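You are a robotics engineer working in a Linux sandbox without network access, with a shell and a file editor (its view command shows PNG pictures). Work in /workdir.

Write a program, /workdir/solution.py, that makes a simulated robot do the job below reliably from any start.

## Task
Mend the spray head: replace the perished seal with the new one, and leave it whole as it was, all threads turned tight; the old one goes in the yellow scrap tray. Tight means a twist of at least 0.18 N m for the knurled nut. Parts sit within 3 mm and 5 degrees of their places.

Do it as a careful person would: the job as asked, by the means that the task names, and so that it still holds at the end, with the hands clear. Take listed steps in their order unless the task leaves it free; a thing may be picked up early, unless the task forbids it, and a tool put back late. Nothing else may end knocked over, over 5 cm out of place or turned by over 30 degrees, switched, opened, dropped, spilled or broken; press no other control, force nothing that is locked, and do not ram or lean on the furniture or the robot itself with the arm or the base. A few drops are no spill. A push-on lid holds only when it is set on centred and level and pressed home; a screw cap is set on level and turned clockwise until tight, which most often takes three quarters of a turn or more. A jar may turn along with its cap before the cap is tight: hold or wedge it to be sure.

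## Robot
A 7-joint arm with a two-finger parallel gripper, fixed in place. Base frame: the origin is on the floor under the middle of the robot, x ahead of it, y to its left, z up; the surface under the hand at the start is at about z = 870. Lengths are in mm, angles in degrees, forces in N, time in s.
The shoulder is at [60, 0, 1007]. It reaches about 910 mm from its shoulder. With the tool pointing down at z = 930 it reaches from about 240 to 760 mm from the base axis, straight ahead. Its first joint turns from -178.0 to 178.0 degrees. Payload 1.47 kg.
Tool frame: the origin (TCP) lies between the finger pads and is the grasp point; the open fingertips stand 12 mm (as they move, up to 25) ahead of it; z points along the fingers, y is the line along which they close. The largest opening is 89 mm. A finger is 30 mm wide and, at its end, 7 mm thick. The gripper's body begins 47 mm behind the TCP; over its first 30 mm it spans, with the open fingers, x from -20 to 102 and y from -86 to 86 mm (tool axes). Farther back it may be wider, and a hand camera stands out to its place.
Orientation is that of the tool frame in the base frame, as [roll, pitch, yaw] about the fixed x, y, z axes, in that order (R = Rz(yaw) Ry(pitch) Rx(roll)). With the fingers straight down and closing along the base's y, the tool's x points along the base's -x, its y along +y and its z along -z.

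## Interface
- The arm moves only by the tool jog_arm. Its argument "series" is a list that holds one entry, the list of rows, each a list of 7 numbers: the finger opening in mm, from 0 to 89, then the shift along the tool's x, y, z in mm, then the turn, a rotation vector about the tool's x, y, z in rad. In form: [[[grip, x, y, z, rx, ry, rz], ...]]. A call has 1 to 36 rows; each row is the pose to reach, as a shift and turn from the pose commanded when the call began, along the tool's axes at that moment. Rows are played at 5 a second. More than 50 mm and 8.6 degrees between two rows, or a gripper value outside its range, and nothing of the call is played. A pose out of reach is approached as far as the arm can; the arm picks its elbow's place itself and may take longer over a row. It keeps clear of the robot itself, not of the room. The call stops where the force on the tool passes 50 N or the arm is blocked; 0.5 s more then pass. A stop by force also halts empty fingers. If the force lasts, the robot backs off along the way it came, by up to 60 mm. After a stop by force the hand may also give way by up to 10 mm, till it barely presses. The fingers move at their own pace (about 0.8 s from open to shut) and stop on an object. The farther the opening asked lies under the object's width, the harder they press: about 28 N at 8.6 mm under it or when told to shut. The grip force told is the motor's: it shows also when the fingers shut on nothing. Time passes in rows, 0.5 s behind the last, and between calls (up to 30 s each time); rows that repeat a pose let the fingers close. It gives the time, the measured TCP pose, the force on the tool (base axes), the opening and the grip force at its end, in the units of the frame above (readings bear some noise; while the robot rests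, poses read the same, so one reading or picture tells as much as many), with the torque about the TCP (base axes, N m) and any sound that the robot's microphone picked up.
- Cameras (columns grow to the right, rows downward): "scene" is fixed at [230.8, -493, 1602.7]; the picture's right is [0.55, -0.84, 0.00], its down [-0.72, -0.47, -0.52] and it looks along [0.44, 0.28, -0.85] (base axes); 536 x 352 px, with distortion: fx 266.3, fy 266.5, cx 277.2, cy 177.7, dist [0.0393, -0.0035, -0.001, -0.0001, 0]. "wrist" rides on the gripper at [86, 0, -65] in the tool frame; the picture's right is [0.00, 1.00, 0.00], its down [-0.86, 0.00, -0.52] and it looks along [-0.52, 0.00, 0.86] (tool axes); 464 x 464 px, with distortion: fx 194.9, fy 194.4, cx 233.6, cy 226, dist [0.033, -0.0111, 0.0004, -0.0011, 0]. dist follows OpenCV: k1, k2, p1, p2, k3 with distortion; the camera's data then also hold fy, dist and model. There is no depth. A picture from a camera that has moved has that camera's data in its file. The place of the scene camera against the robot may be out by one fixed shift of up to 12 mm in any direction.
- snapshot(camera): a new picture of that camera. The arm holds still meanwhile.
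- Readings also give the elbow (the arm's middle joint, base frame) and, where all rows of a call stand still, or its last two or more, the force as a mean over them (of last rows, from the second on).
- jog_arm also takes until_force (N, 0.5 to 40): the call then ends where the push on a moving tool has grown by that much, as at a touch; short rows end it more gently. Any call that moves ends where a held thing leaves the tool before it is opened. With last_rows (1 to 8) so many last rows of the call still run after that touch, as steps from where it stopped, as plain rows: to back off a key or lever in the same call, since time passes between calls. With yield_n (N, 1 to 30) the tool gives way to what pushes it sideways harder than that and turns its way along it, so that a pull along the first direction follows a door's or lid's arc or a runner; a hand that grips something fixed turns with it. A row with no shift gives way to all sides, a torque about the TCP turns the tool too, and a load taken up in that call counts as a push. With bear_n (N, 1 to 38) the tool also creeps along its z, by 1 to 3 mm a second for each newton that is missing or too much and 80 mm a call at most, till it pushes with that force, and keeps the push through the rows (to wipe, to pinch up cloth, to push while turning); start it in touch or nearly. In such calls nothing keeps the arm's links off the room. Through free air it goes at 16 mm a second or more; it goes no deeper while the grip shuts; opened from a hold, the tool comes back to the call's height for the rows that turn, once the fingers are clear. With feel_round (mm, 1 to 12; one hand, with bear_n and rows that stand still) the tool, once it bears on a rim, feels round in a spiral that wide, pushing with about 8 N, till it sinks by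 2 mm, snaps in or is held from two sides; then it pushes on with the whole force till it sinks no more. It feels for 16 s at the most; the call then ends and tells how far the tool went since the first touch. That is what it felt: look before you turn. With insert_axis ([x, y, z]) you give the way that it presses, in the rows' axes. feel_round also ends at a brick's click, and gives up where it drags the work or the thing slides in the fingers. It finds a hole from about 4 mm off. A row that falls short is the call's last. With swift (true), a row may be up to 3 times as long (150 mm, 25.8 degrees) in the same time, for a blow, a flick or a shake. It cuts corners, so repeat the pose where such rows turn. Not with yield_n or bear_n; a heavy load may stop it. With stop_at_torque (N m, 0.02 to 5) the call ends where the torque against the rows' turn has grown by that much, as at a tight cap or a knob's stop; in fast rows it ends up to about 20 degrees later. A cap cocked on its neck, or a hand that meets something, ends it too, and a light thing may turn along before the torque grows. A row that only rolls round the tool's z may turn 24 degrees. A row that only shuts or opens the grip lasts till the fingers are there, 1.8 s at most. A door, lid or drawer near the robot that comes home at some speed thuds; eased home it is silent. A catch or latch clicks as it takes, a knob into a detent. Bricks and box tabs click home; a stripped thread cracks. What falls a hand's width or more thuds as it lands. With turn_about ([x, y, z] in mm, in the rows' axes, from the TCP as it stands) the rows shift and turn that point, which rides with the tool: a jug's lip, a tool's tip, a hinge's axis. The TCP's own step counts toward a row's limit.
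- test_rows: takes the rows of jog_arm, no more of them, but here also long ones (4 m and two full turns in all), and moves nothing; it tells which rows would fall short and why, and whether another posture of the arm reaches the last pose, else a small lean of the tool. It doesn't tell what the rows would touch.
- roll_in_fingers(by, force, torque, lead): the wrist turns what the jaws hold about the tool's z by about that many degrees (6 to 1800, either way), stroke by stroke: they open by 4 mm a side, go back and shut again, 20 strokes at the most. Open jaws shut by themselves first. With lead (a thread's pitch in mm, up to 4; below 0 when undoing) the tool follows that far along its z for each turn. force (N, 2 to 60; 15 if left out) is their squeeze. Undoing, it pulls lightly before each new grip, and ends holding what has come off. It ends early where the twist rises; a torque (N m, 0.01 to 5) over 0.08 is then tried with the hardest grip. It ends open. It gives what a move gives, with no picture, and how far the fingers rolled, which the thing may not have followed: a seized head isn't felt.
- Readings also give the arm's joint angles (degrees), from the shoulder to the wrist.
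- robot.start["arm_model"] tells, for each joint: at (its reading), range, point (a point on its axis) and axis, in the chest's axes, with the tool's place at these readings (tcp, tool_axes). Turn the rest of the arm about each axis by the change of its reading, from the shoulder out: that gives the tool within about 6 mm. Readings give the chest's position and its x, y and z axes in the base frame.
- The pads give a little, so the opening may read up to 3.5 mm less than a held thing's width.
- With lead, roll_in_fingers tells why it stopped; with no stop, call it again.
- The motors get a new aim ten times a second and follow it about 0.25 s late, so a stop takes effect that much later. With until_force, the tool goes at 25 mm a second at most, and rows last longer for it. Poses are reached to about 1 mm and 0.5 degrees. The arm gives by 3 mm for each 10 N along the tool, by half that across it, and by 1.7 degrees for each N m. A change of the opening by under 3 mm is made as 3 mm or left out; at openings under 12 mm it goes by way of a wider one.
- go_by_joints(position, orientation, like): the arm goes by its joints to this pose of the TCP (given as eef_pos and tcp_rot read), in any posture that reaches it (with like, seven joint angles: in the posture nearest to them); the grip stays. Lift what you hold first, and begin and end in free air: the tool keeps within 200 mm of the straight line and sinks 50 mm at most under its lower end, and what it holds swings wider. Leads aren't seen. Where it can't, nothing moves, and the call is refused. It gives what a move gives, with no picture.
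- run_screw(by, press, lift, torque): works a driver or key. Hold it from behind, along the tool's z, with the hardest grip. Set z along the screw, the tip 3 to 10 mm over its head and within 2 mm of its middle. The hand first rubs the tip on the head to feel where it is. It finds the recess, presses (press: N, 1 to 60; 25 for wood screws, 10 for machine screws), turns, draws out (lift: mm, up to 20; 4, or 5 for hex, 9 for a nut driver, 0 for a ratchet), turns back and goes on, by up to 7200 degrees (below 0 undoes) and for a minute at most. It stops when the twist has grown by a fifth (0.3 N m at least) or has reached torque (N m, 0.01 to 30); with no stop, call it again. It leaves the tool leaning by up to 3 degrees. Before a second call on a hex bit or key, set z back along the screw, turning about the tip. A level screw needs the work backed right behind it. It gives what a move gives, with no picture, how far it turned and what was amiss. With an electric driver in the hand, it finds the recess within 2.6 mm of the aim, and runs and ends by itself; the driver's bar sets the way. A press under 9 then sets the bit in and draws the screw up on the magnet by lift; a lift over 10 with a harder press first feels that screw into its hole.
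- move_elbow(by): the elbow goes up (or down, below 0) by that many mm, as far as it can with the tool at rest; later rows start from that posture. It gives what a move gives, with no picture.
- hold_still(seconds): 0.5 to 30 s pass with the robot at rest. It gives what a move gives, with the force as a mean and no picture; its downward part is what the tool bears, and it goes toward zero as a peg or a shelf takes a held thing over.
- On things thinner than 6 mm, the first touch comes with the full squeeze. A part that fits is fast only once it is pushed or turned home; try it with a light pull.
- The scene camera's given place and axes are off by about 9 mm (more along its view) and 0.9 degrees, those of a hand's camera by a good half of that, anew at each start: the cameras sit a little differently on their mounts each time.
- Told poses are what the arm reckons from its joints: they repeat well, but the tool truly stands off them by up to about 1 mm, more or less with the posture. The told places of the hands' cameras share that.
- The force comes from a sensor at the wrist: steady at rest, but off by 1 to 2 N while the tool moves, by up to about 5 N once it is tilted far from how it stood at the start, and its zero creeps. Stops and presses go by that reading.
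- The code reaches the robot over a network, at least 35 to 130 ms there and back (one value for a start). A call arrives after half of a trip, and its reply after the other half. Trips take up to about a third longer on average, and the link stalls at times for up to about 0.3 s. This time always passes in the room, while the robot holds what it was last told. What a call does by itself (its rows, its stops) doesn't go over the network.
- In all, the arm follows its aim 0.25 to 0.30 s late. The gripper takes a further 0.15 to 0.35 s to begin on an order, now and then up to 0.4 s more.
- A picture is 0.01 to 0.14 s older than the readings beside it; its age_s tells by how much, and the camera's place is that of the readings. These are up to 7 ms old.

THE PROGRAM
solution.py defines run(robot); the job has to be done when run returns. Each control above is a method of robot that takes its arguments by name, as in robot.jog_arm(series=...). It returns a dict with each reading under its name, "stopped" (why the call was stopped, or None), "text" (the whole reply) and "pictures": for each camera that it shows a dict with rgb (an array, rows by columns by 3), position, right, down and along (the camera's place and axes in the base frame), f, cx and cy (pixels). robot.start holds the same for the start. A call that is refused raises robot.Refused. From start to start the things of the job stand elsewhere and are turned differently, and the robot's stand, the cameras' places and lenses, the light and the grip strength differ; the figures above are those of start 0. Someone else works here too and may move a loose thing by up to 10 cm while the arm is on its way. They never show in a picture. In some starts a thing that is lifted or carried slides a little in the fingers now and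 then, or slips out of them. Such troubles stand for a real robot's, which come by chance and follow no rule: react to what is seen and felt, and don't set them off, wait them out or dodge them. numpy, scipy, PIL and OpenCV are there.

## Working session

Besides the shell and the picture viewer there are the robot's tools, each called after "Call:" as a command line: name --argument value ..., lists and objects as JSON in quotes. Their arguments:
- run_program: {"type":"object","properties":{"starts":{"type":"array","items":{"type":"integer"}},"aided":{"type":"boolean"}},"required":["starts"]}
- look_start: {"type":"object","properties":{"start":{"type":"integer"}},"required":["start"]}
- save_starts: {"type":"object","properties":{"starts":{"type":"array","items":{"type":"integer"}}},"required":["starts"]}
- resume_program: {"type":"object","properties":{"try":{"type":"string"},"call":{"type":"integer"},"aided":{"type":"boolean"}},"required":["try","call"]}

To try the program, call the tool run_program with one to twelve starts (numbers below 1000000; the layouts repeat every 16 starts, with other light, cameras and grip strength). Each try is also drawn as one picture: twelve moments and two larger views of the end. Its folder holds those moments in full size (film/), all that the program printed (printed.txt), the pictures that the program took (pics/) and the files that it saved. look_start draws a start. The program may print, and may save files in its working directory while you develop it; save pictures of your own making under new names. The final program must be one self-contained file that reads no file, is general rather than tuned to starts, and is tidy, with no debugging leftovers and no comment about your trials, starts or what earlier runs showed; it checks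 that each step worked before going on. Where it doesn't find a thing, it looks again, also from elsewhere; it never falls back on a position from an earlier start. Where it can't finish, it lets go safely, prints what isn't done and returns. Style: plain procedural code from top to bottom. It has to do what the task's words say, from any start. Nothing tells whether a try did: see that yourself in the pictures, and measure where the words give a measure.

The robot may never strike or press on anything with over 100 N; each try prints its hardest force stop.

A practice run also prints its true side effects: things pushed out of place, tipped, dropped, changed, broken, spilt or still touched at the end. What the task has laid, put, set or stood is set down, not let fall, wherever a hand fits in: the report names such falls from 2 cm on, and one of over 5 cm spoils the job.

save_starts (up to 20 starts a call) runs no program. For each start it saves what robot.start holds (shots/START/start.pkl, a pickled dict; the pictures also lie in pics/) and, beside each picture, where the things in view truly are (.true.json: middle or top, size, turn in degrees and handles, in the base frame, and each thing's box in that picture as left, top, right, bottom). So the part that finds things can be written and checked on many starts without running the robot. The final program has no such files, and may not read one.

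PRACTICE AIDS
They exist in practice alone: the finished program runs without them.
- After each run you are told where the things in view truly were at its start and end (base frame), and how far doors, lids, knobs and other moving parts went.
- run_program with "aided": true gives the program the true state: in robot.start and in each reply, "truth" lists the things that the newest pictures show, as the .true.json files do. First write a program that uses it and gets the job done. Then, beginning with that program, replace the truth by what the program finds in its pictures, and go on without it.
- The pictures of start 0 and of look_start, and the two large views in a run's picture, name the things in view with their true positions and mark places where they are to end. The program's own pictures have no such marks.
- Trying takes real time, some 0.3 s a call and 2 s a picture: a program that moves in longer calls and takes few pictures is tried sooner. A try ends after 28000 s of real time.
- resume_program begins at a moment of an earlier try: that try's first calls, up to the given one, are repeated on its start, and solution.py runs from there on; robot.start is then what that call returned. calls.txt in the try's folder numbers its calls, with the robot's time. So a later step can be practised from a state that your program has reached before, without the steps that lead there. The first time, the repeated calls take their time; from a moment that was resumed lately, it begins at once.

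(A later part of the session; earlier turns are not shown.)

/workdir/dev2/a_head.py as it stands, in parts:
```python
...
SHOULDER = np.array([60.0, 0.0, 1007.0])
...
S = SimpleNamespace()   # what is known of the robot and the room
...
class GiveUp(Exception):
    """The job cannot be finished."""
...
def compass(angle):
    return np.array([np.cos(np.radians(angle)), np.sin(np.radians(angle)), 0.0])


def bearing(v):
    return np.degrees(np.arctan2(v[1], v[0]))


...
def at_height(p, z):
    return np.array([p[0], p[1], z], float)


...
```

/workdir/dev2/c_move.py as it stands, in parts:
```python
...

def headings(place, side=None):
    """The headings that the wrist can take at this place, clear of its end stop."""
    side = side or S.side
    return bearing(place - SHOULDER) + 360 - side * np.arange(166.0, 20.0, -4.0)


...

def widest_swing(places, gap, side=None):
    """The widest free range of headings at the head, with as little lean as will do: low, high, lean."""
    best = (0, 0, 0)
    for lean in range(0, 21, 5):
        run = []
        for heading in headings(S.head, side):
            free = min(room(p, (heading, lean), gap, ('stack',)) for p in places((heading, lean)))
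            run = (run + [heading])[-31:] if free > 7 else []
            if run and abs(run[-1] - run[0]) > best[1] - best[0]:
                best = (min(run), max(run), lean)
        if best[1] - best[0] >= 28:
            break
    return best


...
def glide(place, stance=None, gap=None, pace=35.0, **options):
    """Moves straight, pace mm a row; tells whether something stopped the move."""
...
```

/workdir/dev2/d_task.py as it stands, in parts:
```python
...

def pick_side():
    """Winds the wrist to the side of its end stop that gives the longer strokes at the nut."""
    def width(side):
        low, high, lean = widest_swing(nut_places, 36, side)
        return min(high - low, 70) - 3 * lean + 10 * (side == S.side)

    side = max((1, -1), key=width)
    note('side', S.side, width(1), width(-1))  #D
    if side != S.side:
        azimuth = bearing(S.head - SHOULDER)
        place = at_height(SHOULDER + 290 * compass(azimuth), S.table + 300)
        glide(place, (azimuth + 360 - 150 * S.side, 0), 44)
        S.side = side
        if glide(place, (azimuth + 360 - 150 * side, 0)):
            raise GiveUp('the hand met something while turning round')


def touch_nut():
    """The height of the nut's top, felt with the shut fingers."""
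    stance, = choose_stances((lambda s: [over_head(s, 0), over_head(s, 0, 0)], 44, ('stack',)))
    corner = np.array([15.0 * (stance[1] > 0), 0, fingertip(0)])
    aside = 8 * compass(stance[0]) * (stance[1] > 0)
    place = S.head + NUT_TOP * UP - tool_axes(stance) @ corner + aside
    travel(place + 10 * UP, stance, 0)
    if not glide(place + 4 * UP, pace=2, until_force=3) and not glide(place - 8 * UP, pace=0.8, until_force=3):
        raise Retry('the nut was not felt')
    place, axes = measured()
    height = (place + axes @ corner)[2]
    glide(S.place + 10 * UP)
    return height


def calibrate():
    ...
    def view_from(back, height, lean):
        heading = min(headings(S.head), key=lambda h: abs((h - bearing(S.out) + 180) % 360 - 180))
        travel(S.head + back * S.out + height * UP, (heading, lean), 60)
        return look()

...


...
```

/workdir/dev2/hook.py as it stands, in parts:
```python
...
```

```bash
        glide(low, pace=3)
        let_go()
        if on_head:
            S.stack.add(name)
        raise Retry(f'the {name} does not come away')
    note_head(S.head, S.head_axes)
    return next_stance


def let_go(gap=None):
    name, top = S.held, held_top()
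    S.held = None
    set_gap(gap or S.grip.release)
    return name, top


def see_held(view):
    """Measures how the part lies in the fingers."""
    name, near = S.held, held_top()
    score, top, axes = match(view, name, near, 8)
    top, axes, agree = refine([view], [(name, 0)], top, axes, reaches=(2, 1.5, 1.5))
    free, leaning, free_agree = refine([view], [(name, 0)], top, axes, 3, 5, reaches=(2, 1.5, 1.5))
    place, hand = measured()
    note('held', name, score, agree, hand.T @ (top - near), 'free', free_agree, hand.T @ (free - near), np.degrees(hand.T @ leaning[:, 2])[:2])  #D
    if score > 0.3 and agree > 0.45 and name != 'old seal':
        S.hold = hand.T @ (top - place)


def lower_onto(top, slack=4):
    """Lowers the held part toward top until it touches; returns how far above top it ended."""
    gentle = 0.7 if 'seal' in S.held else 1.0
    goal = carry_place(top)
    if S.place[2] - goal[2] < 5 or not glide(goal + 3 * UP, pace=4, until_force=3):
        glide(goal - slack * UP, pace=gentle, until_force=3)
    return held_top()[2] - top[2]


def free_spot(name):
    """The top of a part as it would stand on the best bare spot of the bench before the board."""
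    along = np.cross(UP, S.out)
    middle = at_height((S.head + S.peg) / 2, S.table)
    middle += S.out * ((S.peg - middle) @ S.out)
    points = np.array([middle + a * along + b * S.out for a in range(-200, 201, 20) for b in (160, 180, 200, 220, 240)])
    options = []
    for point, clear in zip(points, distances(points + 2 * UP)):
        if clear > 58 and apart(point, SHOULDER) > 270:
            options.append((apart(point, S.head) + 2000 * max(clutter(point) - 0.02, 0), tuple(point)))
    if not options:
        raise GiveUp(f'there is no free spot for the {name}')
    return np.array(min(options)[1]) + THINGS[name].height * UP


def clutter(point):
    """The sharpest edge about this point of the bench, as the overview that shows the least has it."""
    key = tuple(np.round(point[:2] / 10))
    if key not in S.clutter:
        sharpest = []
        for view in S.overviews:
            if plan(view, 'open', point, 18, 2.5).min() > 0:
                shade = cv2.GaussianBlur(np.log(plan(view, 'level', point, 18, 2.5)), (0, 0), 1)
                sharpest.append(np.hypot(*np.gradient(shade)).max())
        S.clutter[key] = min(sharpest, default=0.05)
    return S.clutter[key]


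def at_spot(name, grip):
    return task_at(name, free_spot(name), grip, False)


def at_tray(name, grip):
    places, _, skip = task_at(name, S.tray - 6 * UP, grip, False)
    return places, 37.5, skip


def at_head(name, grip):
    return task_at(name, seated(name), grip, True)


def park(stance):
    """Stands the held part on the bench."""
    name = S.held
    top = free_spot(name)
    note('spot', top, clutter(at_height(top, S.table)))  #D
    travel(top + headroom(name, top, False) * UP - tool_axes(stance) @ S.hold, stance)
    see_held(look())
    off = lower_onto(top)
    note('parked off', off)  #D
    note_part(*let_go())
    rise(headroom(name, top, False))
    seen = see_part(look(), name, S.tops[name], 12)
    if seen is None:
        S.lost.add(name)
        find_part(name)
    else:
        note_part(name, seen)


def scrap(stance):
    """Lays the held seal in the scrap tray."""
    name = S.held
    find_tray()
    places, gap, skip = at_tray(name, S.grip)
    stance = best_heading(places, gap, skip, stance[1])
    top = S.tray - 6 * UP
    travel(top + headroom(name, top, False) * UP - tool_axes(stance) @ S.hold, stance)
    view = look()
    tray, axes, agree = refine([view], [('tray', 0)], *match(view, 'tray', S.tray, 15)[1:], rise=2)
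    note('tray', agree, tray - S.tray)  #D
    if agree > 0.4:
        note_tray(tray, axes)
        top = S.tray - 6 * UP
        glide(at_height(carry_place(top), S.place[2]))
    off = lower_onto(top, 10)
    note('scrapped off', off)  #D
    _, top = let_go(gap)
    rise(28)
    seen = see_part(look(), name, top, 15)
    S.tops[name] = top
    if seen is None or apart(seen, S.tray) > 35:
        S.lost.add(name)
        raise Retry('the old seal is not in the tray')


def best_heading(places, gap, skip, lean):
    def cost(heading):
        free = min(room(p, (heading, lean), gap, skip) for p in places((heading, lean)))
        return 0.4 * max(10 - free, 0) ** 2 + 0.03 * abs((heading - bearing(S.out) + 180) % 360 - 180)

    return min(headings(places((0, 0))[0]), key=cost), lean


def find_way_in(name):
    """Dabs the held part down round the head's axis until it slides on."""
    part = THINGS[name]
    grid = np.dstack(np.meshgrid(np.arange(-3.5, 3.6, 0.25), np.arange(-3.5, 3.6, 0.25), [0.0]))
    grid = grid.reshape(29, 29, 3)
    chance = np.exp(-(grid ** 2).sum(-1) / (2 * 0.9 ** 2))
    mouth = S.head + (part.entry + part.height) * UP
    drift = np.zeros(3)
    for _ in range(16):
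        offset = grid.reshape(-1, 3)[cv2.GaussianBlur(chance, (0, 0), 1.5).argmax()]
        for _ in range(3):
            glide(carry_place(mouth + offset - drift + 2.5 * UP), pace=4, until_force=4)
            miss = at_height(held_top() - mouth - offset, 0)
            drift += 0.7 * miss
            if np.linalg.norm(miss) < 0.35:
                break
        glide(carry_place(mouth + offset - drift - 4 * UP), pace=0.7, until_force=3)
        ended = held_top() - mouth
        note('dab', name, offset, ended, drift)  #D
        if ended[2] < -2.5:
            return True
        chance *= 1 - 0.85 * np.exp(-(((grid - at_height(ended, 0)) ** 2).sum(-1) / 0.7 ** 2) ** 2)
    return False


def fit(stance):
    """Puts the held part on the head."""
    name = S.held
    part = THINGS[name]
    for _ in range(4):
        aim = seated(name)
        stance = best_heading(*at_head(name, S.grip), stance[1])
        travel(aim + headroom(name, aim, True) * UP - tool_axes(stance) @ S.hold, stance)
        view = look()
        if not see_head(view):
            find_head()
        elif apart(aim, S.head) < 5:
            break
    see_held(view)
    if not find_way_in(name):
        rise(headroom(name, held_top(), True))
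        raise Retry(f'the {name} does not go on')
    short = {'ring': STUD_TOP - 6 - RING_WALL.tips - part.seat, 'nut': THREAD}.get(name, 0)
    goal = at_height(held_top(), seated(name)[2] + short)
    if name == 'ring':
        glide(at_height(S.place, carry_place(goal)[2]), pace=1, until_force=3)
    else:
        for _ in range(3):
            if lower_onto(goal) < 1.5:
                break
    note('fitted off', name, held_top()[2] - goal[2])  #D
    let_go()
    S.stack.add(name)
    note_head(S.head, S.head_axes)
    if name == 'nut':
        return
    rise(headroom(name, seated(name), True) - short)
    view = look()
    seen = see_head(view) and see_part(view, name, seated(name), 8)
    if seen is None or seen is False or apart(seen, S.head) > 2.2:
        raise GiveUp(f'the {name} does not sit in its place')


def shift(name, target, deliver):
    """Picks a part and delivers it, as often as it takes."""
    note('=====', name, deliver.__name__)  #D
    for _ in range(6):
        try:
            if S.held:
                park(best_heading(*at_spot(name, S.grip), S.stance[1]))
            return deliver(pick(name, target))
        except Retry as trouble:
            print(f'{trouble}; trying again')
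    raise GiveUp(f'the {name} could not be put in its place')


# ---------------------------------------------------------------- the nut

def plan_strokes():
    low, high, lean = widest_swing(nut_places, 36)
    note('swing', low, high, lean)  #D
    if high - low < 12:
        raise GiveUp('there is no room to turn the nut')
    return low, high, lean


def swing_steps(gap, first, last, lean, z_first, z_last, pace):
    """Steps that turn the hand about the head's axis; the heights are those of the nut over its seat."""
    count = int(abs(last - first) / (pace if lean == 0 else min(pace, 8))) + 1
    steps = []
    for t in np.arange(1, count + 1) / count:
        stance = (first + (last - first) * t, lean)
        steps.append((gap, nut_places(stance)[0] + (z_first + (z_last - z_first) * t) * UP, tool_axes(stance)))
    return steps


def stroke_steps(first, last, lean, height, climb, press, squeeze, pace=23):
    """One stroke: the open hand swings back, shuts, and turns the nut from first to last."""
    back = swing_steps(34, stance_now()[0] if press is None else last, first, lean, height, height, 23)
    return back, swing_steps(squeeze, first, last, lean, height, height + climb, pace)


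def reach_nut(stance, height):
    """Looks at the head from just above and lowers the open fingers round the nut."""
    for _ in range(4):
        aim = S.head
        travel(over_head(stance, 36, 8 + height), stance, 36)
        if not see_head(look()):
            find_head()
        elif apart(aim, S.head) < 5:
            glide(over_head(stance, 36, 8 + height))
            if not glide(nut_places(stance)[0] + height * UP, pace=4, until_force=4):
                return
            rise(15)
        if apart(aim, S.head) >= 5:
            raise Retry('the spray head has moved')
    raise Retry('the fingers do not get round the nut')


def strokes(count, first, last, lean, press, squeeze, pace=23, **options):
    """Turns the nut by count strokes and ends holding it; tells whether the twist stopped them.

    S.undone keeps how many turns, and so how many mm, the nut stands off its seat.
    """
    steps, heading = [], stance_now()[0]
    for k in range(count):
        before, S.undone = S.undone, np.clip(S.undone + (last - first) / 360, 0, THREAD)
        if abs(heading - first) > 1:
            held = steps[-1][1:] if steps else (S.place, S.axes)
            steps += [(34, *held)] + swing_steps(34, heading, first, lean, before, before, 23)
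            steps.append(steps[-1])
        steps.append((squeeze, nut_places((first, lean))[0] + before * UP, tool_axes((first, lean))))
        steps += swing_steps(squeeze, first, last, lean, before - press, S.undone - press, pace)
        steps.append(steps[-1])
        heading = last
    S.stance = np.array([last, lean])
    for k in range(0, len(steps), 36):
        if jog(steps[k:k + 36], **options):
            S.gap, S.stance = squeeze, np.array([stance_now()[0], lean])
            return True
    if not 24 < S.reading['finger_gap'] < 29:
        set_gap(36)
        raise Retry('the nut is not between the fingers')
    return False


def unscrew():
    """Undoes the nut until a light pull finds it free."""
    low, high, lean = plan_strokes()
    reach_nut((low, lean), S.undone)
    turned = 360 * S.undone
    while turned < 360 * (THREAD + 4):
        count = int(np.clip((360 * (THREAD + 0.2) - turned) / (high - low) + 1, 2, 6))
        strokes(count, low, high, lean, 0, 17)
        turned += count * (high - low)
        if turned > 360 * THREAD:
            start = S.place
            fast = glide(start + 3 * UP, pace=0.6, until_force=2.5)
            glide(start, pace=1.5)
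            if not fast:
                set_gap(36)
                rise(22)
                return
    set_gap(36)
    rise(22)
    raise GiveUp('the nut does not come off')


def screw_down():
    """Runs the nut down its thread and turns it tight."""
    low, high, lean = plan_strokes()
    if apart(S.place, S.head) > 15 or S.place[2] > nut_places(S.stance)[1][2] + 4 or lean != S.stance[1]:
        reach_nut((high, lean), S.undone)
    turned, stopped = 0, False
    while not stopped and turned < 360 * (THREAD + 4):
        count = int(np.clip((S.undone - 0.7) * 360 / (high - low), 1, 6))
        stopped = strokes(count, high, low, lean, 1.2, 17, 23 if S.undone > 0.7 else 12, stop_at_torque=0.15)
        turned += count * (high - low)
        note('turned', turned, S.undone)  #D
    S.undone = 0
    for _ in range(60):
        twist = S.reading['wrist_torque'][2]
        if twist >= TIGHT:
            break
        heading = S.stance[0]
        if heading - low < 4:
            set_gap(34)
            jog(swing_steps(34, heading, high, lean, 0, 0, 23))
            heading = high
            set_gap(0)
        S.stance = np.array([max(heading - 8, low), lean])
        jog(swing_steps(0, heading, S.stance[0], lean, -2.5, -2.5, 4))
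    set_gap(36)
    rise(22)
    if twist < TIGHT:
        raise GiveUp('the nut does not get tight')
    if abs(touch_nut() - S.table - NUT_TOP) > 1.2:
        raise GiveUp('the nut is tight but stands too high')


# ---------------------------------------------------------------- the job

def persist(step):
    note('=====', step.__name__)  #D
    for _ in range(5):
        try:
            return step()
        except Retry as trouble:
            print(f'{trouble}; trying again')
    raise GiveUp(f'{step.__name__} kept failing')


def withdraw():
    """Sets down whatever is held and takes the hand away from the work."""
    if S.held:
        glide(at_height(S.place, S.table + fingertip(S.gap)), pace=2, until_force=3)
        let_go()
    glide(S.place + 20 * UP - 20 * S.axes[:, 2], pace=5, until_force=8)
    glide(at_height(S.place + 110 * S.out, max(S.place[2], S.table + 190)))


def run(robot):
    vars(S).clear()
    S.robot, S.reading = robot, robot.start
    S.place, S.axes = measured()
    S.stance, S.gap = stance_now(), 89
    S.side = 1 if robot.start['joint angles'][6] > 0 else -1
    S.mount, S.table, S.cabinet, S.out = np.zeros(6), 870.0, None, compass(180)
    S.solids, S.tops, S.clutter, S.lost, S.held, S.undone = {}, {}, {}, set(), None, 0.0
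    S.stack = {'old seal', 'disc', 'plate', 'ring', 'nut'}
    try:
        persist(survey)
        pick_side()
        persist(calibrate)
        persist(unscrew)
        THINGS['nut'].seat += THREAD
        note_head(S.head, S.head_axes)
        shift('nut', at_spot, park)
        THINGS['nut'].seat -= THREAD
        for name in ('ring', 'plate', 'disc'):
            shift(name, at_spot, park)
        shift('old seal', at_tray, scrap)
        for name in ('new seal', 'disc', 'plate', 'ring', 'nut'):
            shift(name, at_head, fit)
        persist(screw_down)
        print('The spray head is mended.')
    except (GiveUp, robot.Refused) as trouble:
        print(f'Not done: {trouble}.')
    withdraw()
E
cat > dev2/hook.py <<'E'


# ---- dev only
import pickle as _pk, traceback as _tb, time as _tm
np.set_printoptions(suppress=True, precision=2, linewidth=220)
dbg = SimpleNamespace(n=0, calls=0, log=None)
def note(*a):
    print(*[round(float(x), 2) if isinstance(x, (float, np.floating)) else x for x in a], file=dbg.log, flush=True)
def keep(picture):
    dbg.n += 1; dbg.calls += 1
    d = dict(picture); d.update(eef_pos=S.reading['eef_pos'], tcp_rot=S.reading['tcp_rot'], gap=S.reading['finger_gap'], mount=S.mount, table=S.table, truth=None)
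    _pk.dump(d, open(f'x_{dbg.n}.pkl', 'wb')); note(f'#{dbg.calls} pic', dbg.n)
_STD = ('t','eef_pos','tcp_rot','ft_force','wrist_torque','finger_gap','grip_force','stopped','text','pictures','truth','joint angles','elbow','chest position','chest axes','mean force',"joints allow a turn about the tool's z of")
def trace(rows, options, err):
    r = S.reading; dbg.calls += 1
    note(f'  #{dbg.calls}', r['t'], len(rows), 'g%.0f' % rows[-1][0], ''.join(f'{k[0]}{v}' for k, v in options.items()), r['eef_pos'], 'e', (S.axes @ err[:3]).round(1), np.degrees(err[3:]).round(1), 'F', r['ft_force'], 'T', r['wrist_torque'][2], 'g', r['finger_gap'], r['grip_force'], 'J7', r['joint angles'][6], 'ez', round(r['elbow'][2]), (r['stopped'] or '')[:70], {k: v for k, v in r.items() if k not in _STD and not k.startswith('stopped in')} or '')
_run = run
def run(robot):
    dbg.log = open('log.txt', 'w'); t0 = _tm.time()
    try:
        _run(robot)
    except Exception:
        note(_tb.format_exc()); print(_tb.format_exc()[-700:])
    print('t', S.reading['t'], 'real', round(_tm.time() - t0), 'cpu', round(_tm.process_time()))
_print = print
def print(*a, **k):
    _print(*a, **k)
    if 'file' not in k and dbg.log: _print('>>>', *a, file=dbg.log, flush=True)
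E
cat > dev2/build.sh <<'E'
#!/bin/bash
cd /workdir/dev2
if [ "$1" = final ]; then cat a_head.py b_vision.py c_move.py d_task.py | grep -v '#D$' > ../solution.py
else cat a_head.py b_vision.py c_move.py d_task.py hook.py $2 > ../solution.py; fi
python3 -m py_compile ../solution.py && wc -l ../solution.py
E
chmod +x dev2/build.sh; dev2/build.sh dev
cat > dev2/t7.py <<'E'
import json,pickle,sys,time
exec(open('/workdir/solution.py').read()); dbg.log=open('/dev/null','w'); notes=[]
def note(*a): notes.append(a)
for s in map(int,sys.argv[1:] or range(16)):
    th={}
    for c in('wrist','scene'):
        for t in json.load(open(f'shots/{s}/pics/000_{c}.true.json'))['things']: th[t['name']]=t
    vars(S).clear(); S.table=870.;S.solids={};S.tops={};S.held=None;S.stack={'old seal','disc','plate','ring','nut'};S.cabinet=None;S.overviews=[];S.clutter={}
    note_head(np.array(th['spray head']['centre'],float),turn([0,0,th['spray head']['yaw']]))
    tr=th['yellow scrap tray']; note_tray(np.array(tr['top'],float)+[0,0,14],turn([0,0,tr['yaw']+90]))
    note_part('new seal',np.array(th['new seal']['centre'],float)+[0,0,4]); S.peg=S.tops['new seal']
    y=np.radians(th['new seal']['yaw']); a=np.array([np.cos(y),np.sin(y),0]); n=np.array([a[1],-a[0],0])
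    cab=SimpleNamespace(out=n,along=np.cross(UP,n),pitch=180,lowest=1026,knob=at_height(S.peg+2*a+(-10 if s==0 else -76)*n,0))
    dr=[t for k,t in th.items() if 'drawer' in k]
    if dr: cab.knob=at_height(dr[0]['handles'][0],0)
    find_cabinet=lambda v:cab; dbg.knobs=[[],np.zeros(1)]; map_bench([])
    t0=time.time(); out=[]
    for side in(1,-1):
        S.side=side; lo,hi,le=widest_swing(nut_places,36); o=f'sw {hi-lo:3.0f} l{le}'
        S.stack={'old seal','disc','plate','ring','nut'}
        for name,tg in(('ring',at_spot),('old seal',at_tray),('new seal',at_head)):
            g=grip_of(name)
            try: st=choose_stances(task_at(name,S.tops[name],g,name in S.stack),tg(name,g))
            except GiveUp: st=notes[-1][1]
            o+=f' | {name[:3]} l{st[0][1]:2.0f} '+' '.join('%4.0f'%((h-bearing(n)+180)%360-180) for h,l in st)+' r%5.1f'%notes[-1][3]
        out.append(o)
    print(f'{s:2d} +',out[0],'\n   -',out[1],round(time.time()-t0,1))
E
python3 dev2/t7.py
```

```text
1280 ../solution.py
 0 + sw  24 l20 | rin l21   47   56 r  9.6 | old l 0   47  116 r  6.6 | new l24   37   47 r  9.9 
   - sw  36 l0 | rin l 0   -1   -0 r 13.7 | old l 0   -1  -24 r 10.2 | new l21    1   -1 r  9.1 1.5
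 1 + sw 120 l0 | rin l 0   43   50 r 13.6 | old l 0   43   68 r  9.6 | new l 0   47   43 r  9.7 
   - sw 120 l0 | rin l 0   -1   -2 r 38.0 | old l 0   -1  -72 r 10.8 | new l 0   -1   -1 r  7.3 0.5
 2 + sw 120 l0 | rin l 0   16   18 r 38.0 | old l 0   16   72 r 10.7 | new l 0   49   16 r 10.1 
   - sw 112 l0 | rin l 0  -12  -10 r 38.0 | old l 0  -12  -68 r  9.6 | new l 0  -23  -12 r  6.4 0.5
 3 + sw 120 l0 | rin l 0   20   23 r 38.0 | old l 0   20   70 r 10.3 | new l 0   46   20 r 10.2 
   - sw 116 l0 | rin l 0   -8   -5 r 38.0 | old l 0   -8  -70 r 10.1 | new l 0  -46   -8 r  9.9 0.4
 4 + sw 116 l0 | rin l 0   45   52 r 28.0 | old l 0   45   68 r  9.6 | new l 0   47   45 r  9.7 
   - sw 120 l0 | rin l 0    1   -0 r 38.0 | old l 0    1  -72 r 10.8 | new l 0  -41    1 r  8.3 0.5
 5 + sw 120 l0 | rin l 0    9    7 r 38.0 | old l 0    9   69 r 10.0 | new l 0   49    9 r 10.3 
   - sw 100 l0 | rin l 0  -19  -21 r 38.0 | old l 0  -19  -71 r 10.4 | new l 0  -39  -19 r  8.0 0.4
 6 + sw 120 l0 | rin l 0   37  110 r  9.8 | old l 0   37   71 r 10.5 | new l 0   62   37 r 10.5 
   - sw 120 l0 | rin l 0    1   -2 r 38.0 | old l 0    1  -69 r  9.9 | new l 0 -114    1 r 12.1 0.6
 7 + sw 120 l0 | rin l 0   37   41 r 17.0 | old l 0   37   94 r 10.4 | new l 0   24   37 r 17.8 
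   - sw 120 l0 | rin l 0    1    1 r 17.0 | old l 0    1  -46 r 10.0 | new l 0   -4    1 r 17.8 0.4
 8 + sw 100 l0 | rin l 0   46   54 r 20.9 | old l 0   46  113 r  9.9 | new l 0   28   46 r 20.3 
   - sw 120 l0 | rin l 0    2   -2 r 38.0 | old l 0    2  -27 r 10.4 | new l 0   -0    2 r 31.4 0.5
 9 + sw 120 l0 | rin l 0   50   59 r  9.3 | old l 0   50   40 r  8.0 | new l 0   38   50 r 20.5 
   - sw 120 l0 | rin l 0    2   -1 r 38.0 | old l 0    2   -0 r 12.6 | new l 0    2    2 r 21.4 0.4
10 + sw 120 l0 | rin l 0   50   59 r 16.8 | old l 0   50   71 r 10.6 | new l 0   50   50 r  9.8 
   - sw 120 l0 | rin l 0    2   -1 r 38.0 | old l 0    2  -69 r  9.8 | new l 0    2    2 r  6.6 0.3
11 + sw 120 l0 | rin l 0   21   24 r 38.0 | old l 0   21   72 r 10.7 | new l 0   49   21 r 10.1 
   - sw 120 l0 | rin l 0   -7   -4 r 38.0 | old l 0   -7  -68 r  9.6 | new l 0  -47   -7 r  9.6 0.2
12 + sw 120 l0 | rin l 0   47   55 r 17.5 | old l27   47   30 r  6.7 | new l30   36   47 r  8.9 
   - sw 120 l0 | rin l 0   -1   -1 r 38.0 | old l18   -1    2 r  8.5 | new l 0   -0   -1 r 13.8 0.7
13 + sw 120 l0 | rin l 0   37   43 r 38.0 | old l 0   37   70 r 10.3 | new l 0   49   37 r 10.3 
   - sw 120 l0 | rin l 0    1   -1 r 38.0 | old l 0    1  -70 r 10.1 | new l 0   -3    1 r  7.1 0.3
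14 + sw  76 l0 | rin l 0   57   69 r 16.8 | old l 0   57  155 r 10.7 | new l 0   40   57 r 23.8 
   - sw  84 l0 | rin l 0    1    1 r 32.0 | old l 0    1   -1 r 15.7 | new l 0    0    1 r 31.0 0.3
15 + sw 120 l0 | rin l 0   36   43 r 24.0 | old l 0   36   69 r  9.9 | new l 0   50   36 r  9.8 
   - sw 120 l0 | rin l 0    0   -1 r 38.0 | old l 0    0  -71 r 10.5 | new l 0 -118    0 r 10.3 0.3
```

```bash
cd /workdir && python3 - <<'E'
s=open('dev2/d_task.py').read()
a=s.index('def pick_side():'); b=s.index('def touch_nut():')
s=s[:a]+'''def pick_side():
    """Winds the wrist to that side of its end stop on which the camera can face away from the cabinet."""
    azimuth = bearing(S.head - SHOULDER)
    skew = (bearing(S.out) - bearing((S.head + S.peg) / 2 - SHOULDER)) % 360 - 180
    if skew * S.side < -6:
        place = at_height(SHOULDER + 290 * compass(azimuth), S.table + 300)
        glide(place, (azimuth + 360 - 150 * S.side, 0), 44)
        S.side = -S.side
        if glide(place, (azimuth + 360 - 150 * S.side, 0)):
            raise GiveUp('the hand met something while turning round')


'''+s[b:]
a=s.index('def stroke_steps('); b=s.index('def reach_nut(')
s=s[:a]+s[b:]
open('dev2/d_task.py','w').write(s)
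s=open('dev2/c_move.py').read()
s=s.replace("def headings(place, side=None):","def headings(place):").replace("    side = side or S.side\n","").replace("360 - side * np","360 - S.side * np").replace("def widest_swing(places, gap, side=None):","def widest_swing(places, gap):").replace("headings(S.head, side)","headings(S.head)")
open('dev2/c_move.py','w').write(s)
s=open('dev2/hook.py').read()
s=s.replace("truth=None)","truth=dbg.truth)").replace("note(f'#{dbg.calls} pic', dbg.n)","""note(f'#{dbg.calls} pic', dbg.n)
    for t in dbg.truth or []:
        if t['name'] in ('spray head','knurled nut','guard ring','spray plate','swirl disc','perished seal','new seal','scrap tray','repair board','steel parts dish'):
            k = (*t['centre'], t['yaw'], t['tilt']); o = dbg.seen.get(t['name'])
            if o is None or max(abs(a - b) for a, b in zip(k, o)) > 1.5: note('      TRUE', t['name'], k); dbg.seen[t['name']] = k""")
s=s.replace("log=None)","log=None, truth=None, seen={})")
s=s.replace("        _run(robot)\n","        _run(_Spy(robot))\n").replace("_run = run\n","""class _Spy:
    def __init__(s, r): s.r = r
    def __getattr__(s, k): return getattr(s.r, k)
    def snapshot(s, **k):
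        r = s.r.snapshot(**k); dbg.truth = r.get('truth'); return r
_run = run
""")
open('dev2/hook.py','w').write(s)
E
dev2/build.sh dev
```

```text
1277 ../solution.py
```

Call:
run_program --starts '[1,2,0,7]' --aided true

```text
start 1: the program ran to its end; ended at 45 s after 34 calls; force stops 0; side effects: none; picture: runs/016_start1/film.png
truly, at the start (base frame, mm): spray head middle [614.0, -161.0, 926.0], turned -145.0 degrees; new seal middle [567.0, -267.0, 891.0], turned -135.0 degrees; spray plate middle [614.0, -161.0, 950.0], turned -145.0 degrees; guard ring middle [614.0, -161.0, 955.0], turned -145.0 degrees; knurled nut middle [614.0, -161.0, 968.0], turned -145.0 degrees; yellow scrap tray top [488.0, -297.0, 882.0], turned -135.0 degrees; repair board middle [605.0, -180.0, 882.0], turned -135.0 degrees; scrap tray middle [488.0, -297.0, 887.0], turned -135.0 degrees; steel parts dish middle [318.0, -318.0, 891.0], turned -135.0 degrees
truly, at the end (base frame, mm): spray head middle [614.0, -161.0, 926.0], turned -145.0 degrees; new seal middle [567.0, -267.0, 891.0], turned -135.0 degrees; spray plate middle [614.0, -161.0, 950.0], turned -145.0 degrees; guard ring middle [614.0, -161.0, 955.0], turned -145.0 degrees; knurled nut middle [614.0, -161.0, 968.0], turned -145.0 degrees; yellow scrap tray top [488.0, -297.0, 882.0], turned -135.0 degrees; repair board middle [605.0, -180.0, 882.0], turned -135.0 degrees; scrap tray middle [488.0, -297.0, 887.0], turned -135.0 degrees; steel parts dish middle [318.0, -318.0, 891.0], turned -135.0 degrees; laundry plug fuse drawer middle [820.0, -269.0, 1030.0], slid to -0.0 (shut 0.0, open 135.0); urn lid knob drawer middle [820.0, -269.0, 1115.0], slid to 0.0 (shut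 0.0, open 135.0); laundry control knob drawer middle [693.0, -396.0, 1030.0], slid to 0.0 (shut 0.0, open 135.0); urn control knob drawer middle [693.0, -396.0, 1115.0], slid to -0.0 (shut 0.0, open 135.0); peeler control knob drawer middle [820.0, -269.0, 1200.0], slid to 0.0 (shut 0.0, open 135.0); peeler hose tail drawer middle [693.0, -396.0, 1200.0], slid to 0.0 (shut 0.0, open 135.0); spray head leaflet middle [848.0, 193.0, 1003.0], turned -140.0 degrees
truly, parts that move: urn plug fuse drawer slides from 0 (shut) to 135 (open) mm: 0 at the start, 0 to 0 on the way, 0 at the end; peeler table foot drawer slides from 0 (shut) to 135 (open) mm: 0 at the start, 0 to 0 on the way, 0 at the end; peeler hose tail drawer slides from 0 (shut) to 135 (open) mm: 0 at the start, 0 to 0 on the way, 0 at the end; urn control knob drawer slides from 0 (shut) to 135 (open) mm: -0 at the start, -0 to -0 on the way, -0 at the end; sink hose tail drawer slides from 0 (shut) to 135 (open) mm: 0 at the start, 0 to 0 on the way, 0 at the end; laundry plug fuse drawer slides from 0 (shut) to 135 (open) mm: -0 at the start, -0 to -0 on the way, -0 at the end; laundry control knob drawer slides from 0 (shut) to 135 (open) mm: 0 at the start, 0 to 0 on the way, 0 at the end; urn lid knob drawer slides from 0 (shut) to 135 (open) mm: 0 at the start, 0 to 0 on the way, 0 at the end
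the spray head has moved; trying again
the spray head has moved; trying again
the spray head has moved; trying again
the spray head has moved; trying again
the spray head has moved; trying again
Not done: calibrate kept failing.
t 44.6 real 76 cpu 5

start 2: the program ran to its end; ended at 82 s after 61 calls; force stops 0; side effects: none; picture: runs/016_start2/film.png
truly, at the start (base frame, mm): spray head middle [563.0, 16.0, 926.0], turned -91.0 degrees; new seal middle [590.0, -88.0, 891.0], turned -90.0 degrees; spray plate middle [563.0, 16.0, 950.0], turned -91.0 degrees; guard ring middle [563.0, 16.0, 955.0], turned -91.0 degrees; knurled nut middle [563.0, 16.0, 968.0], turned -91.0 degrees; yellow scrap tray top [555.0, -165.0, 882.0], turned -90.0 degrees; steel parts dish middle [450.0, -300.0, 891.0], turned -90.0 degrees; scrap tray middle [555.0, -165.0, 887.0], turned -90.0 degrees; urn plug fuse drawer middle [770.0, -270.0, 1115.0], slid to 0.0 (shut 0.0, open 135.0); peeler hose tail drawer middle [770.0, -90.0, 1200.0], slid to 0.0 (shut 0.0, open 135.0); urn control knob drawer middle [770.0, -90.0, 1115.0], slid to -0.0 (shut 0.0, open 135.0); laundry table foot drawer middle [770.0, -270.0, 1030.0], slid to 0.0 (shut 0.0, open 135.0); urn tap aerator drawer middle [770.0, -450.0, 1115.0], slid to 0.0 (shut 0.0, open 135.0); repair board middle [555.0, 0.0, 882.0], turned -90.0 degrees; laundry control knob drawer middle [770.0, -90.0, 1030.0], slid to 0.0 (shut 0.0, open 135.0)
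truly, at the end (base frame, mm): spray head middle [563.0, 16.0, 926.0], turned -91.0 degrees; new seal middle [590.0, -88.0, 891.0], turned -90.0 degrees; spray plate middle [563.0, 16.0, 950.0], turned -91.0 degrees; guard ring middle [563.0, 16.0, 955.0], turned -91.0 degrees; knurled nut middle [563.0, 16.0, 968.0], turned -91.0 degrees; yellow scrap tray top [555.0, -165.0, 882.0], turned -90.0 degrees; repair board middle [555.0, 0.0, 882.0], turned -90.0 degrees; scrap tray middle [555.0, -165.0, 887.0], turned -90.0 degrees; laundry plug fuse drawer middle [770.0, 90.0, 1030.0], slid to -0.0 (shut 0.0, open 135.0); urn lid knob drawer middle [770.0, 90.0, 1115.0], slid to 0.0 (shut 0.0, open 135.0); laundry control knob drawer middle [770.0, -90.0, 1030.0], slid to 0.0 (shut 0.0, open 135.0); urn control knob drawer middle [770.0, -90.0, 1115.0], slid to -0.0 (shut 0.0, open 135.0); peeler control knob drawer middle [770.0, 90.0, 1200.0], slid to 0.0 (shut 0.0, open 135.0); peeler hose tail drawer middle [770.0, -90.0, 1200.0], slid to 0.0 (shut 0.0, open 135.0); steel parts dish middle [450.0, -300.0, 891.0], turned -90.0 degrees; sink sealing ring drawer middle [770.0, 90.0, 1285.0], slid to -0.0 (shut 0.0, open 135.0)
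truly, parts that move: urn plug fuse drawer slides from 0 (shut) to 135 (open) mm: 0 at the start, 0 to 0 on the way, 0 at the end; peeler hose tail drawer slides from 0 (shut) to 135 (open) mm: 0 at the start, 0 to 0 on the way, 0 at the end; urn control knob drawer slides from 0 (shut) to 135 (open) mm: -0 at the start, -0 to -0 on the way, -0 at the end; laundry table foot drawer slides from 0 (shut) to 135 (open) mm: 0 at the start, 0 to 0 on the way, 0 at the end; urn tap aerator drawer slides from 0 (shut) to 135 (open) mm: 0 at the start, 0 to 0 on the way, 0 at the end; laundry control knob drawer slides from 0 (shut) to 135 (open) mm: 0 at the start, 0 to 0 on the way, 0 at the end; peeler control knob drawer slides from 0 (shut) to 135 (open) mm: 0 at the start, 0 to 0 on the way, 0 at the end; urn lid knob drawer slides from 0 (shut) to 135 (open) mm: 0 at the start, 0 to 0 on the way, 0 at the end
the spray head has moved; trying again
the spray head has moved; trying again
the spray head has moved; trying again
the spray head has moved; trying again
the spray head has moved; trying again
Not done: calibrate kept failing.
t 82.4 real 150 cpu 12

start 0: the program ran to its end; ended at 174 s after 62 calls; force stops 0; side effects: none; picture: runs/016_start0/film.png
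truly, at the start (base frame, mm): spray head middle [678.0, -150.0, 926.0], turned -137.0 degrees; new seal middle [610.0, -247.0, 891.0], turned -137.0 degrees; spray plate middle [678.0, -150.0, 950.0], turned -137.0 degrees; guard ring middle [678.0, -150.0, 955.0], turned -137.0 degrees; knurled nut middle [678.0, -150.0, 968.0], turned -137.0 degrees; yellow scrap tray top [528.0, -180.0, 882.0], turned 89.0 degrees; steel parts dish middle [318.0, -247.0, 891.0], turned -135.0 degrees; scrap tray middle [528.0, -180.0, 887.0], turned 89.0 degrees; peeler hose tail drawer middle [693.0, -325.0, 1200.0], slid to 0.0 (shut 0.0, open 135.0); peeler table foot drawer middle [566.0, -453.0, 1200.0], slid to 0.0 (shut 0.0, open 135.0); sink hose tail drawer middle [693.0, -325.0, 1285.0], slid to 0.0 (shut 0.0, open 135.0); urn control knob drawer middle [693.0, -325.0, 1115.0], slid to -0.0 (shut 0.0, open 135.0); sink table foot drawer middle [566.0, -453.0, 1285.0], slid to 0.0 (shut 0.0, open 135.0); urn plug fuse drawer middle [566.0, -453.0, 1115.0], slid to 0.0 (shut 0.0, open 135.0); laundry control knob drawer middle [693.0, -325.0, 1030.0], slid to 0.0 (shut 0.0, open 135.0); table foot middle [526.0, -470.0, 1029.0], turned 105.0 degrees
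truly, at the end (base frame, mm): spray head middle [678.0, -150.0, 926.0], turned -137.0 degrees; new seal middle [610.0, -247.0, 891.0], turned -137.0 degrees; spray plate middle [678.0, -150.0, 950.0], turned -137.0 degrees; guard ring middle [678.0, -150.0, 955.0], turned -137.0 degrees; knurled nut middle [678.0, -150.0, 968.0], turned -137.0 degrees; yellow scrap tray top [528.0, -180.0, 882.0], turned 89.0 degrees; repair board middle [651.0, -161.0, 882.0], turned -137.0 degrees; scrap tray middle [528.0, -180.0, 887.0], turned 89.0 degrees; laundry plug fuse drawer middle [820.0, -198.0, 1030.0], slid to -0.0 (shut 0.0, open 135.0); urn lid knob drawer middle [820.0, -198.0, 1115.0], slid to -0.0 (shut 0.0, open 135.0); laundry control knob drawer middle [693.0, -325.0, 1030.0], slid to 0.0 (shut 0.0, open 135.0); urn control knob drawer middle [693.0, -325.0, 1115.0], slid to -0.0 (shut 0.0, open 135.0); peeler control knob drawer middle [820.0, -198.0, 1200.0], slid to 0.0 (shut 0.0, open 135.0); peeler hose tail drawer middle [693.0, -325.0, 1200.0], slid to 0.0 (shut 0.0, open 135.0); sink sealing ring drawer middle [820.0, -198.0, 1285.0], slid to -0.0 (shut 0.0, open 135.0); sink hose tail drawer middle [693.0, -325.0, 1285.0], slid to 0.0 (shut 0.0, open 135.0)
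truly, parts that move: peeler hose tail drawer slides from 0 (shut) to 135 (open) mm: 0 at the start, 0 to 0 on the way, 0 at the end; peeler table foot drawer slides from 0 (shut) to 135 (open) mm: 0 at the start, 0 to 0 on the way, 0 at the end; sink hose tail drawer slides from 0 (shut) to 135 (open) mm: 0 at the start, 0 to 0 on the way, 0 at the end; urn control knob drawer slides from 0 (shut) to 135 (open) mm: -0 at the start, -0 to -0 on the way, -0 at the end; sink table foot drawer slides from 0 (shut) to 135 (open) mm: 0 at the start, 0 to 0 on the way, 0 at the end; urn plug fuse drawer slides from 0 (shut) to 135 (open) mm: 0 at the start, 0 to 0 on the way, 0 at the end; laundry control knob drawer slides from 0 (shut) to 135 (open) mm: 0 at the start, 0 to 0 on the way, 0 at the end; laundry table foot drawer slides from 0 (shut) to 135 (open) mm: 0 at the start, 0 to 0 on the way, 0 at the end
the nut is not between the fingers; trying again
the nut is not between the fingers; trying again
the nut is not between the fingers; trying again
the nut is not between the fingers; trying again
the nut is not between the fingers; trying again
Not done: unscrew kept failing.
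t 173.9 real 243 cpu 7

start 7: the program ran to its end; ended at 161 s after 61 calls; force stops 0; side effects: spray nut is still touched; picture: runs/016_start7/film.png
truly, at the start (base frame, mm): spray head middle [675.0, -250.0, 926.0], turned -125.0 degrees; new seal middle [602.0, -373.0, 891.0], turned -135.0 degrees; spray plate middle [675.0, -250.0, 950.0], turned -125.0 degrees; guard ring middle [675.0, -250.0, 955.0], turned -125.0 degrees; knurled nut middle [675.0, -250.0, 968.0], turned -125.0 degrees; yellow scrap tray top [521.0, -305.0, 882.0], turned -112.0 degrees; steel parts dish middle [354.0, -424.0, 891.0], turned -135.0 degrees; scrap tray middle [521.0, -305.0, 887.0], turned -112.0 degrees
truly, at the end (base frame, mm): spray head middle [674.0, -250.0, 926.0], turned -125.0 degrees; spray plate middle [674.0, -250.0, 950.0], turned -136.0 degrees; guard ring middle [674.0, -250.0, 955.0], turned -136.0 degrees; knurled nut middle [603.0, -163.0, 1020.0], turned 145.0 degrees; yellow scrap tray top [521.0, -305.0, 882.0], turned -112.0 degrees; repair board middle [639.0, -286.0, 882.0], turned -135.0 degrees; scrap tray middle [521.0, -305.0, 887.0], turned -112.0 degrees; laundry plug fuse drawer middle [856.0, -375.0, 1030.0], slid to -0.0 (shut 0.0, open 135.0); urn lid knob drawer middle [856.0, -375.0, 1115.0], slid to 0.0 (shut 0.0, open 135.0); peeler control knob drawer middle [856.0, -375.0, 1200.0], slid to 0.0 (shut 0.0, open 135.0); laundry sealing ring drawer middle [983.0, -248.0, 1030.0], slid to 0.0 (shut 0.0, open 135.0); spray head leaflet middle [890.0, 88.0, 1003.0], turned -133.0 degrees; steel parts dish middle [354.0, -424.0, 891.0], turned -135.0 degrees; peeler hose tail drawer middle [728.0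, -502.0, 1200.0], slid to 0.0 (shut 0.0, open 135.0); urn sealing ring drawer middle [983.0, -248.0, 1115.0], slid to 0.0 (shut 0.0, open 135.0); sink sealing ring drawer middle [856.0, -375.0, 1285.0], slid to -0.0 (shut 0.0, open 135.0)
truly, parts that move: laundry control knob drawer slides from 0 (shut) to 135 (open) mm: 0 at the start, 0 to 0 on the way, 0 at the end; urn control knob drawer slides from 0 (shut) to 135 (open) mm: -0 at the start, -0 to -0 on the way, -0 at the end; laundry plug fuse drawer slides from 0 (shut) to 135 (open) mm: -0 at the start, -0 to -0 on the way, -0 at the end; urn lid knob drawer slides from 0 (shut) to 135 (open) mm: 0 at the start, 0 to 0 on the way, 0 at the end; peeler hose tail drawer slides from 0 (shut) to 135 (open) mm: 0 at the start, 0 to 0 on the way, 0 at the end; peeler control knob drawer slides from 0 (shut) to 135 (open) mm: 0 at the start, 0 to 0 on the way, 0 at the end; laundry table foot drawer slides from 0 (shut) to 135 (open) mm: 0 at the start, 0 to 0 on the way, 0 at the end; laundry sealing ring drawer slides from 0 (shut) to 135 (open) mm: 0 at the start, 0 to 0 on the way, 0 at the end
the spray head has moved; trying again
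the nut is not between the fingers; trying again
Not done: row 2 steps farther than a row can; nothing moved.
t 161.0 real 478 cpu 9
```

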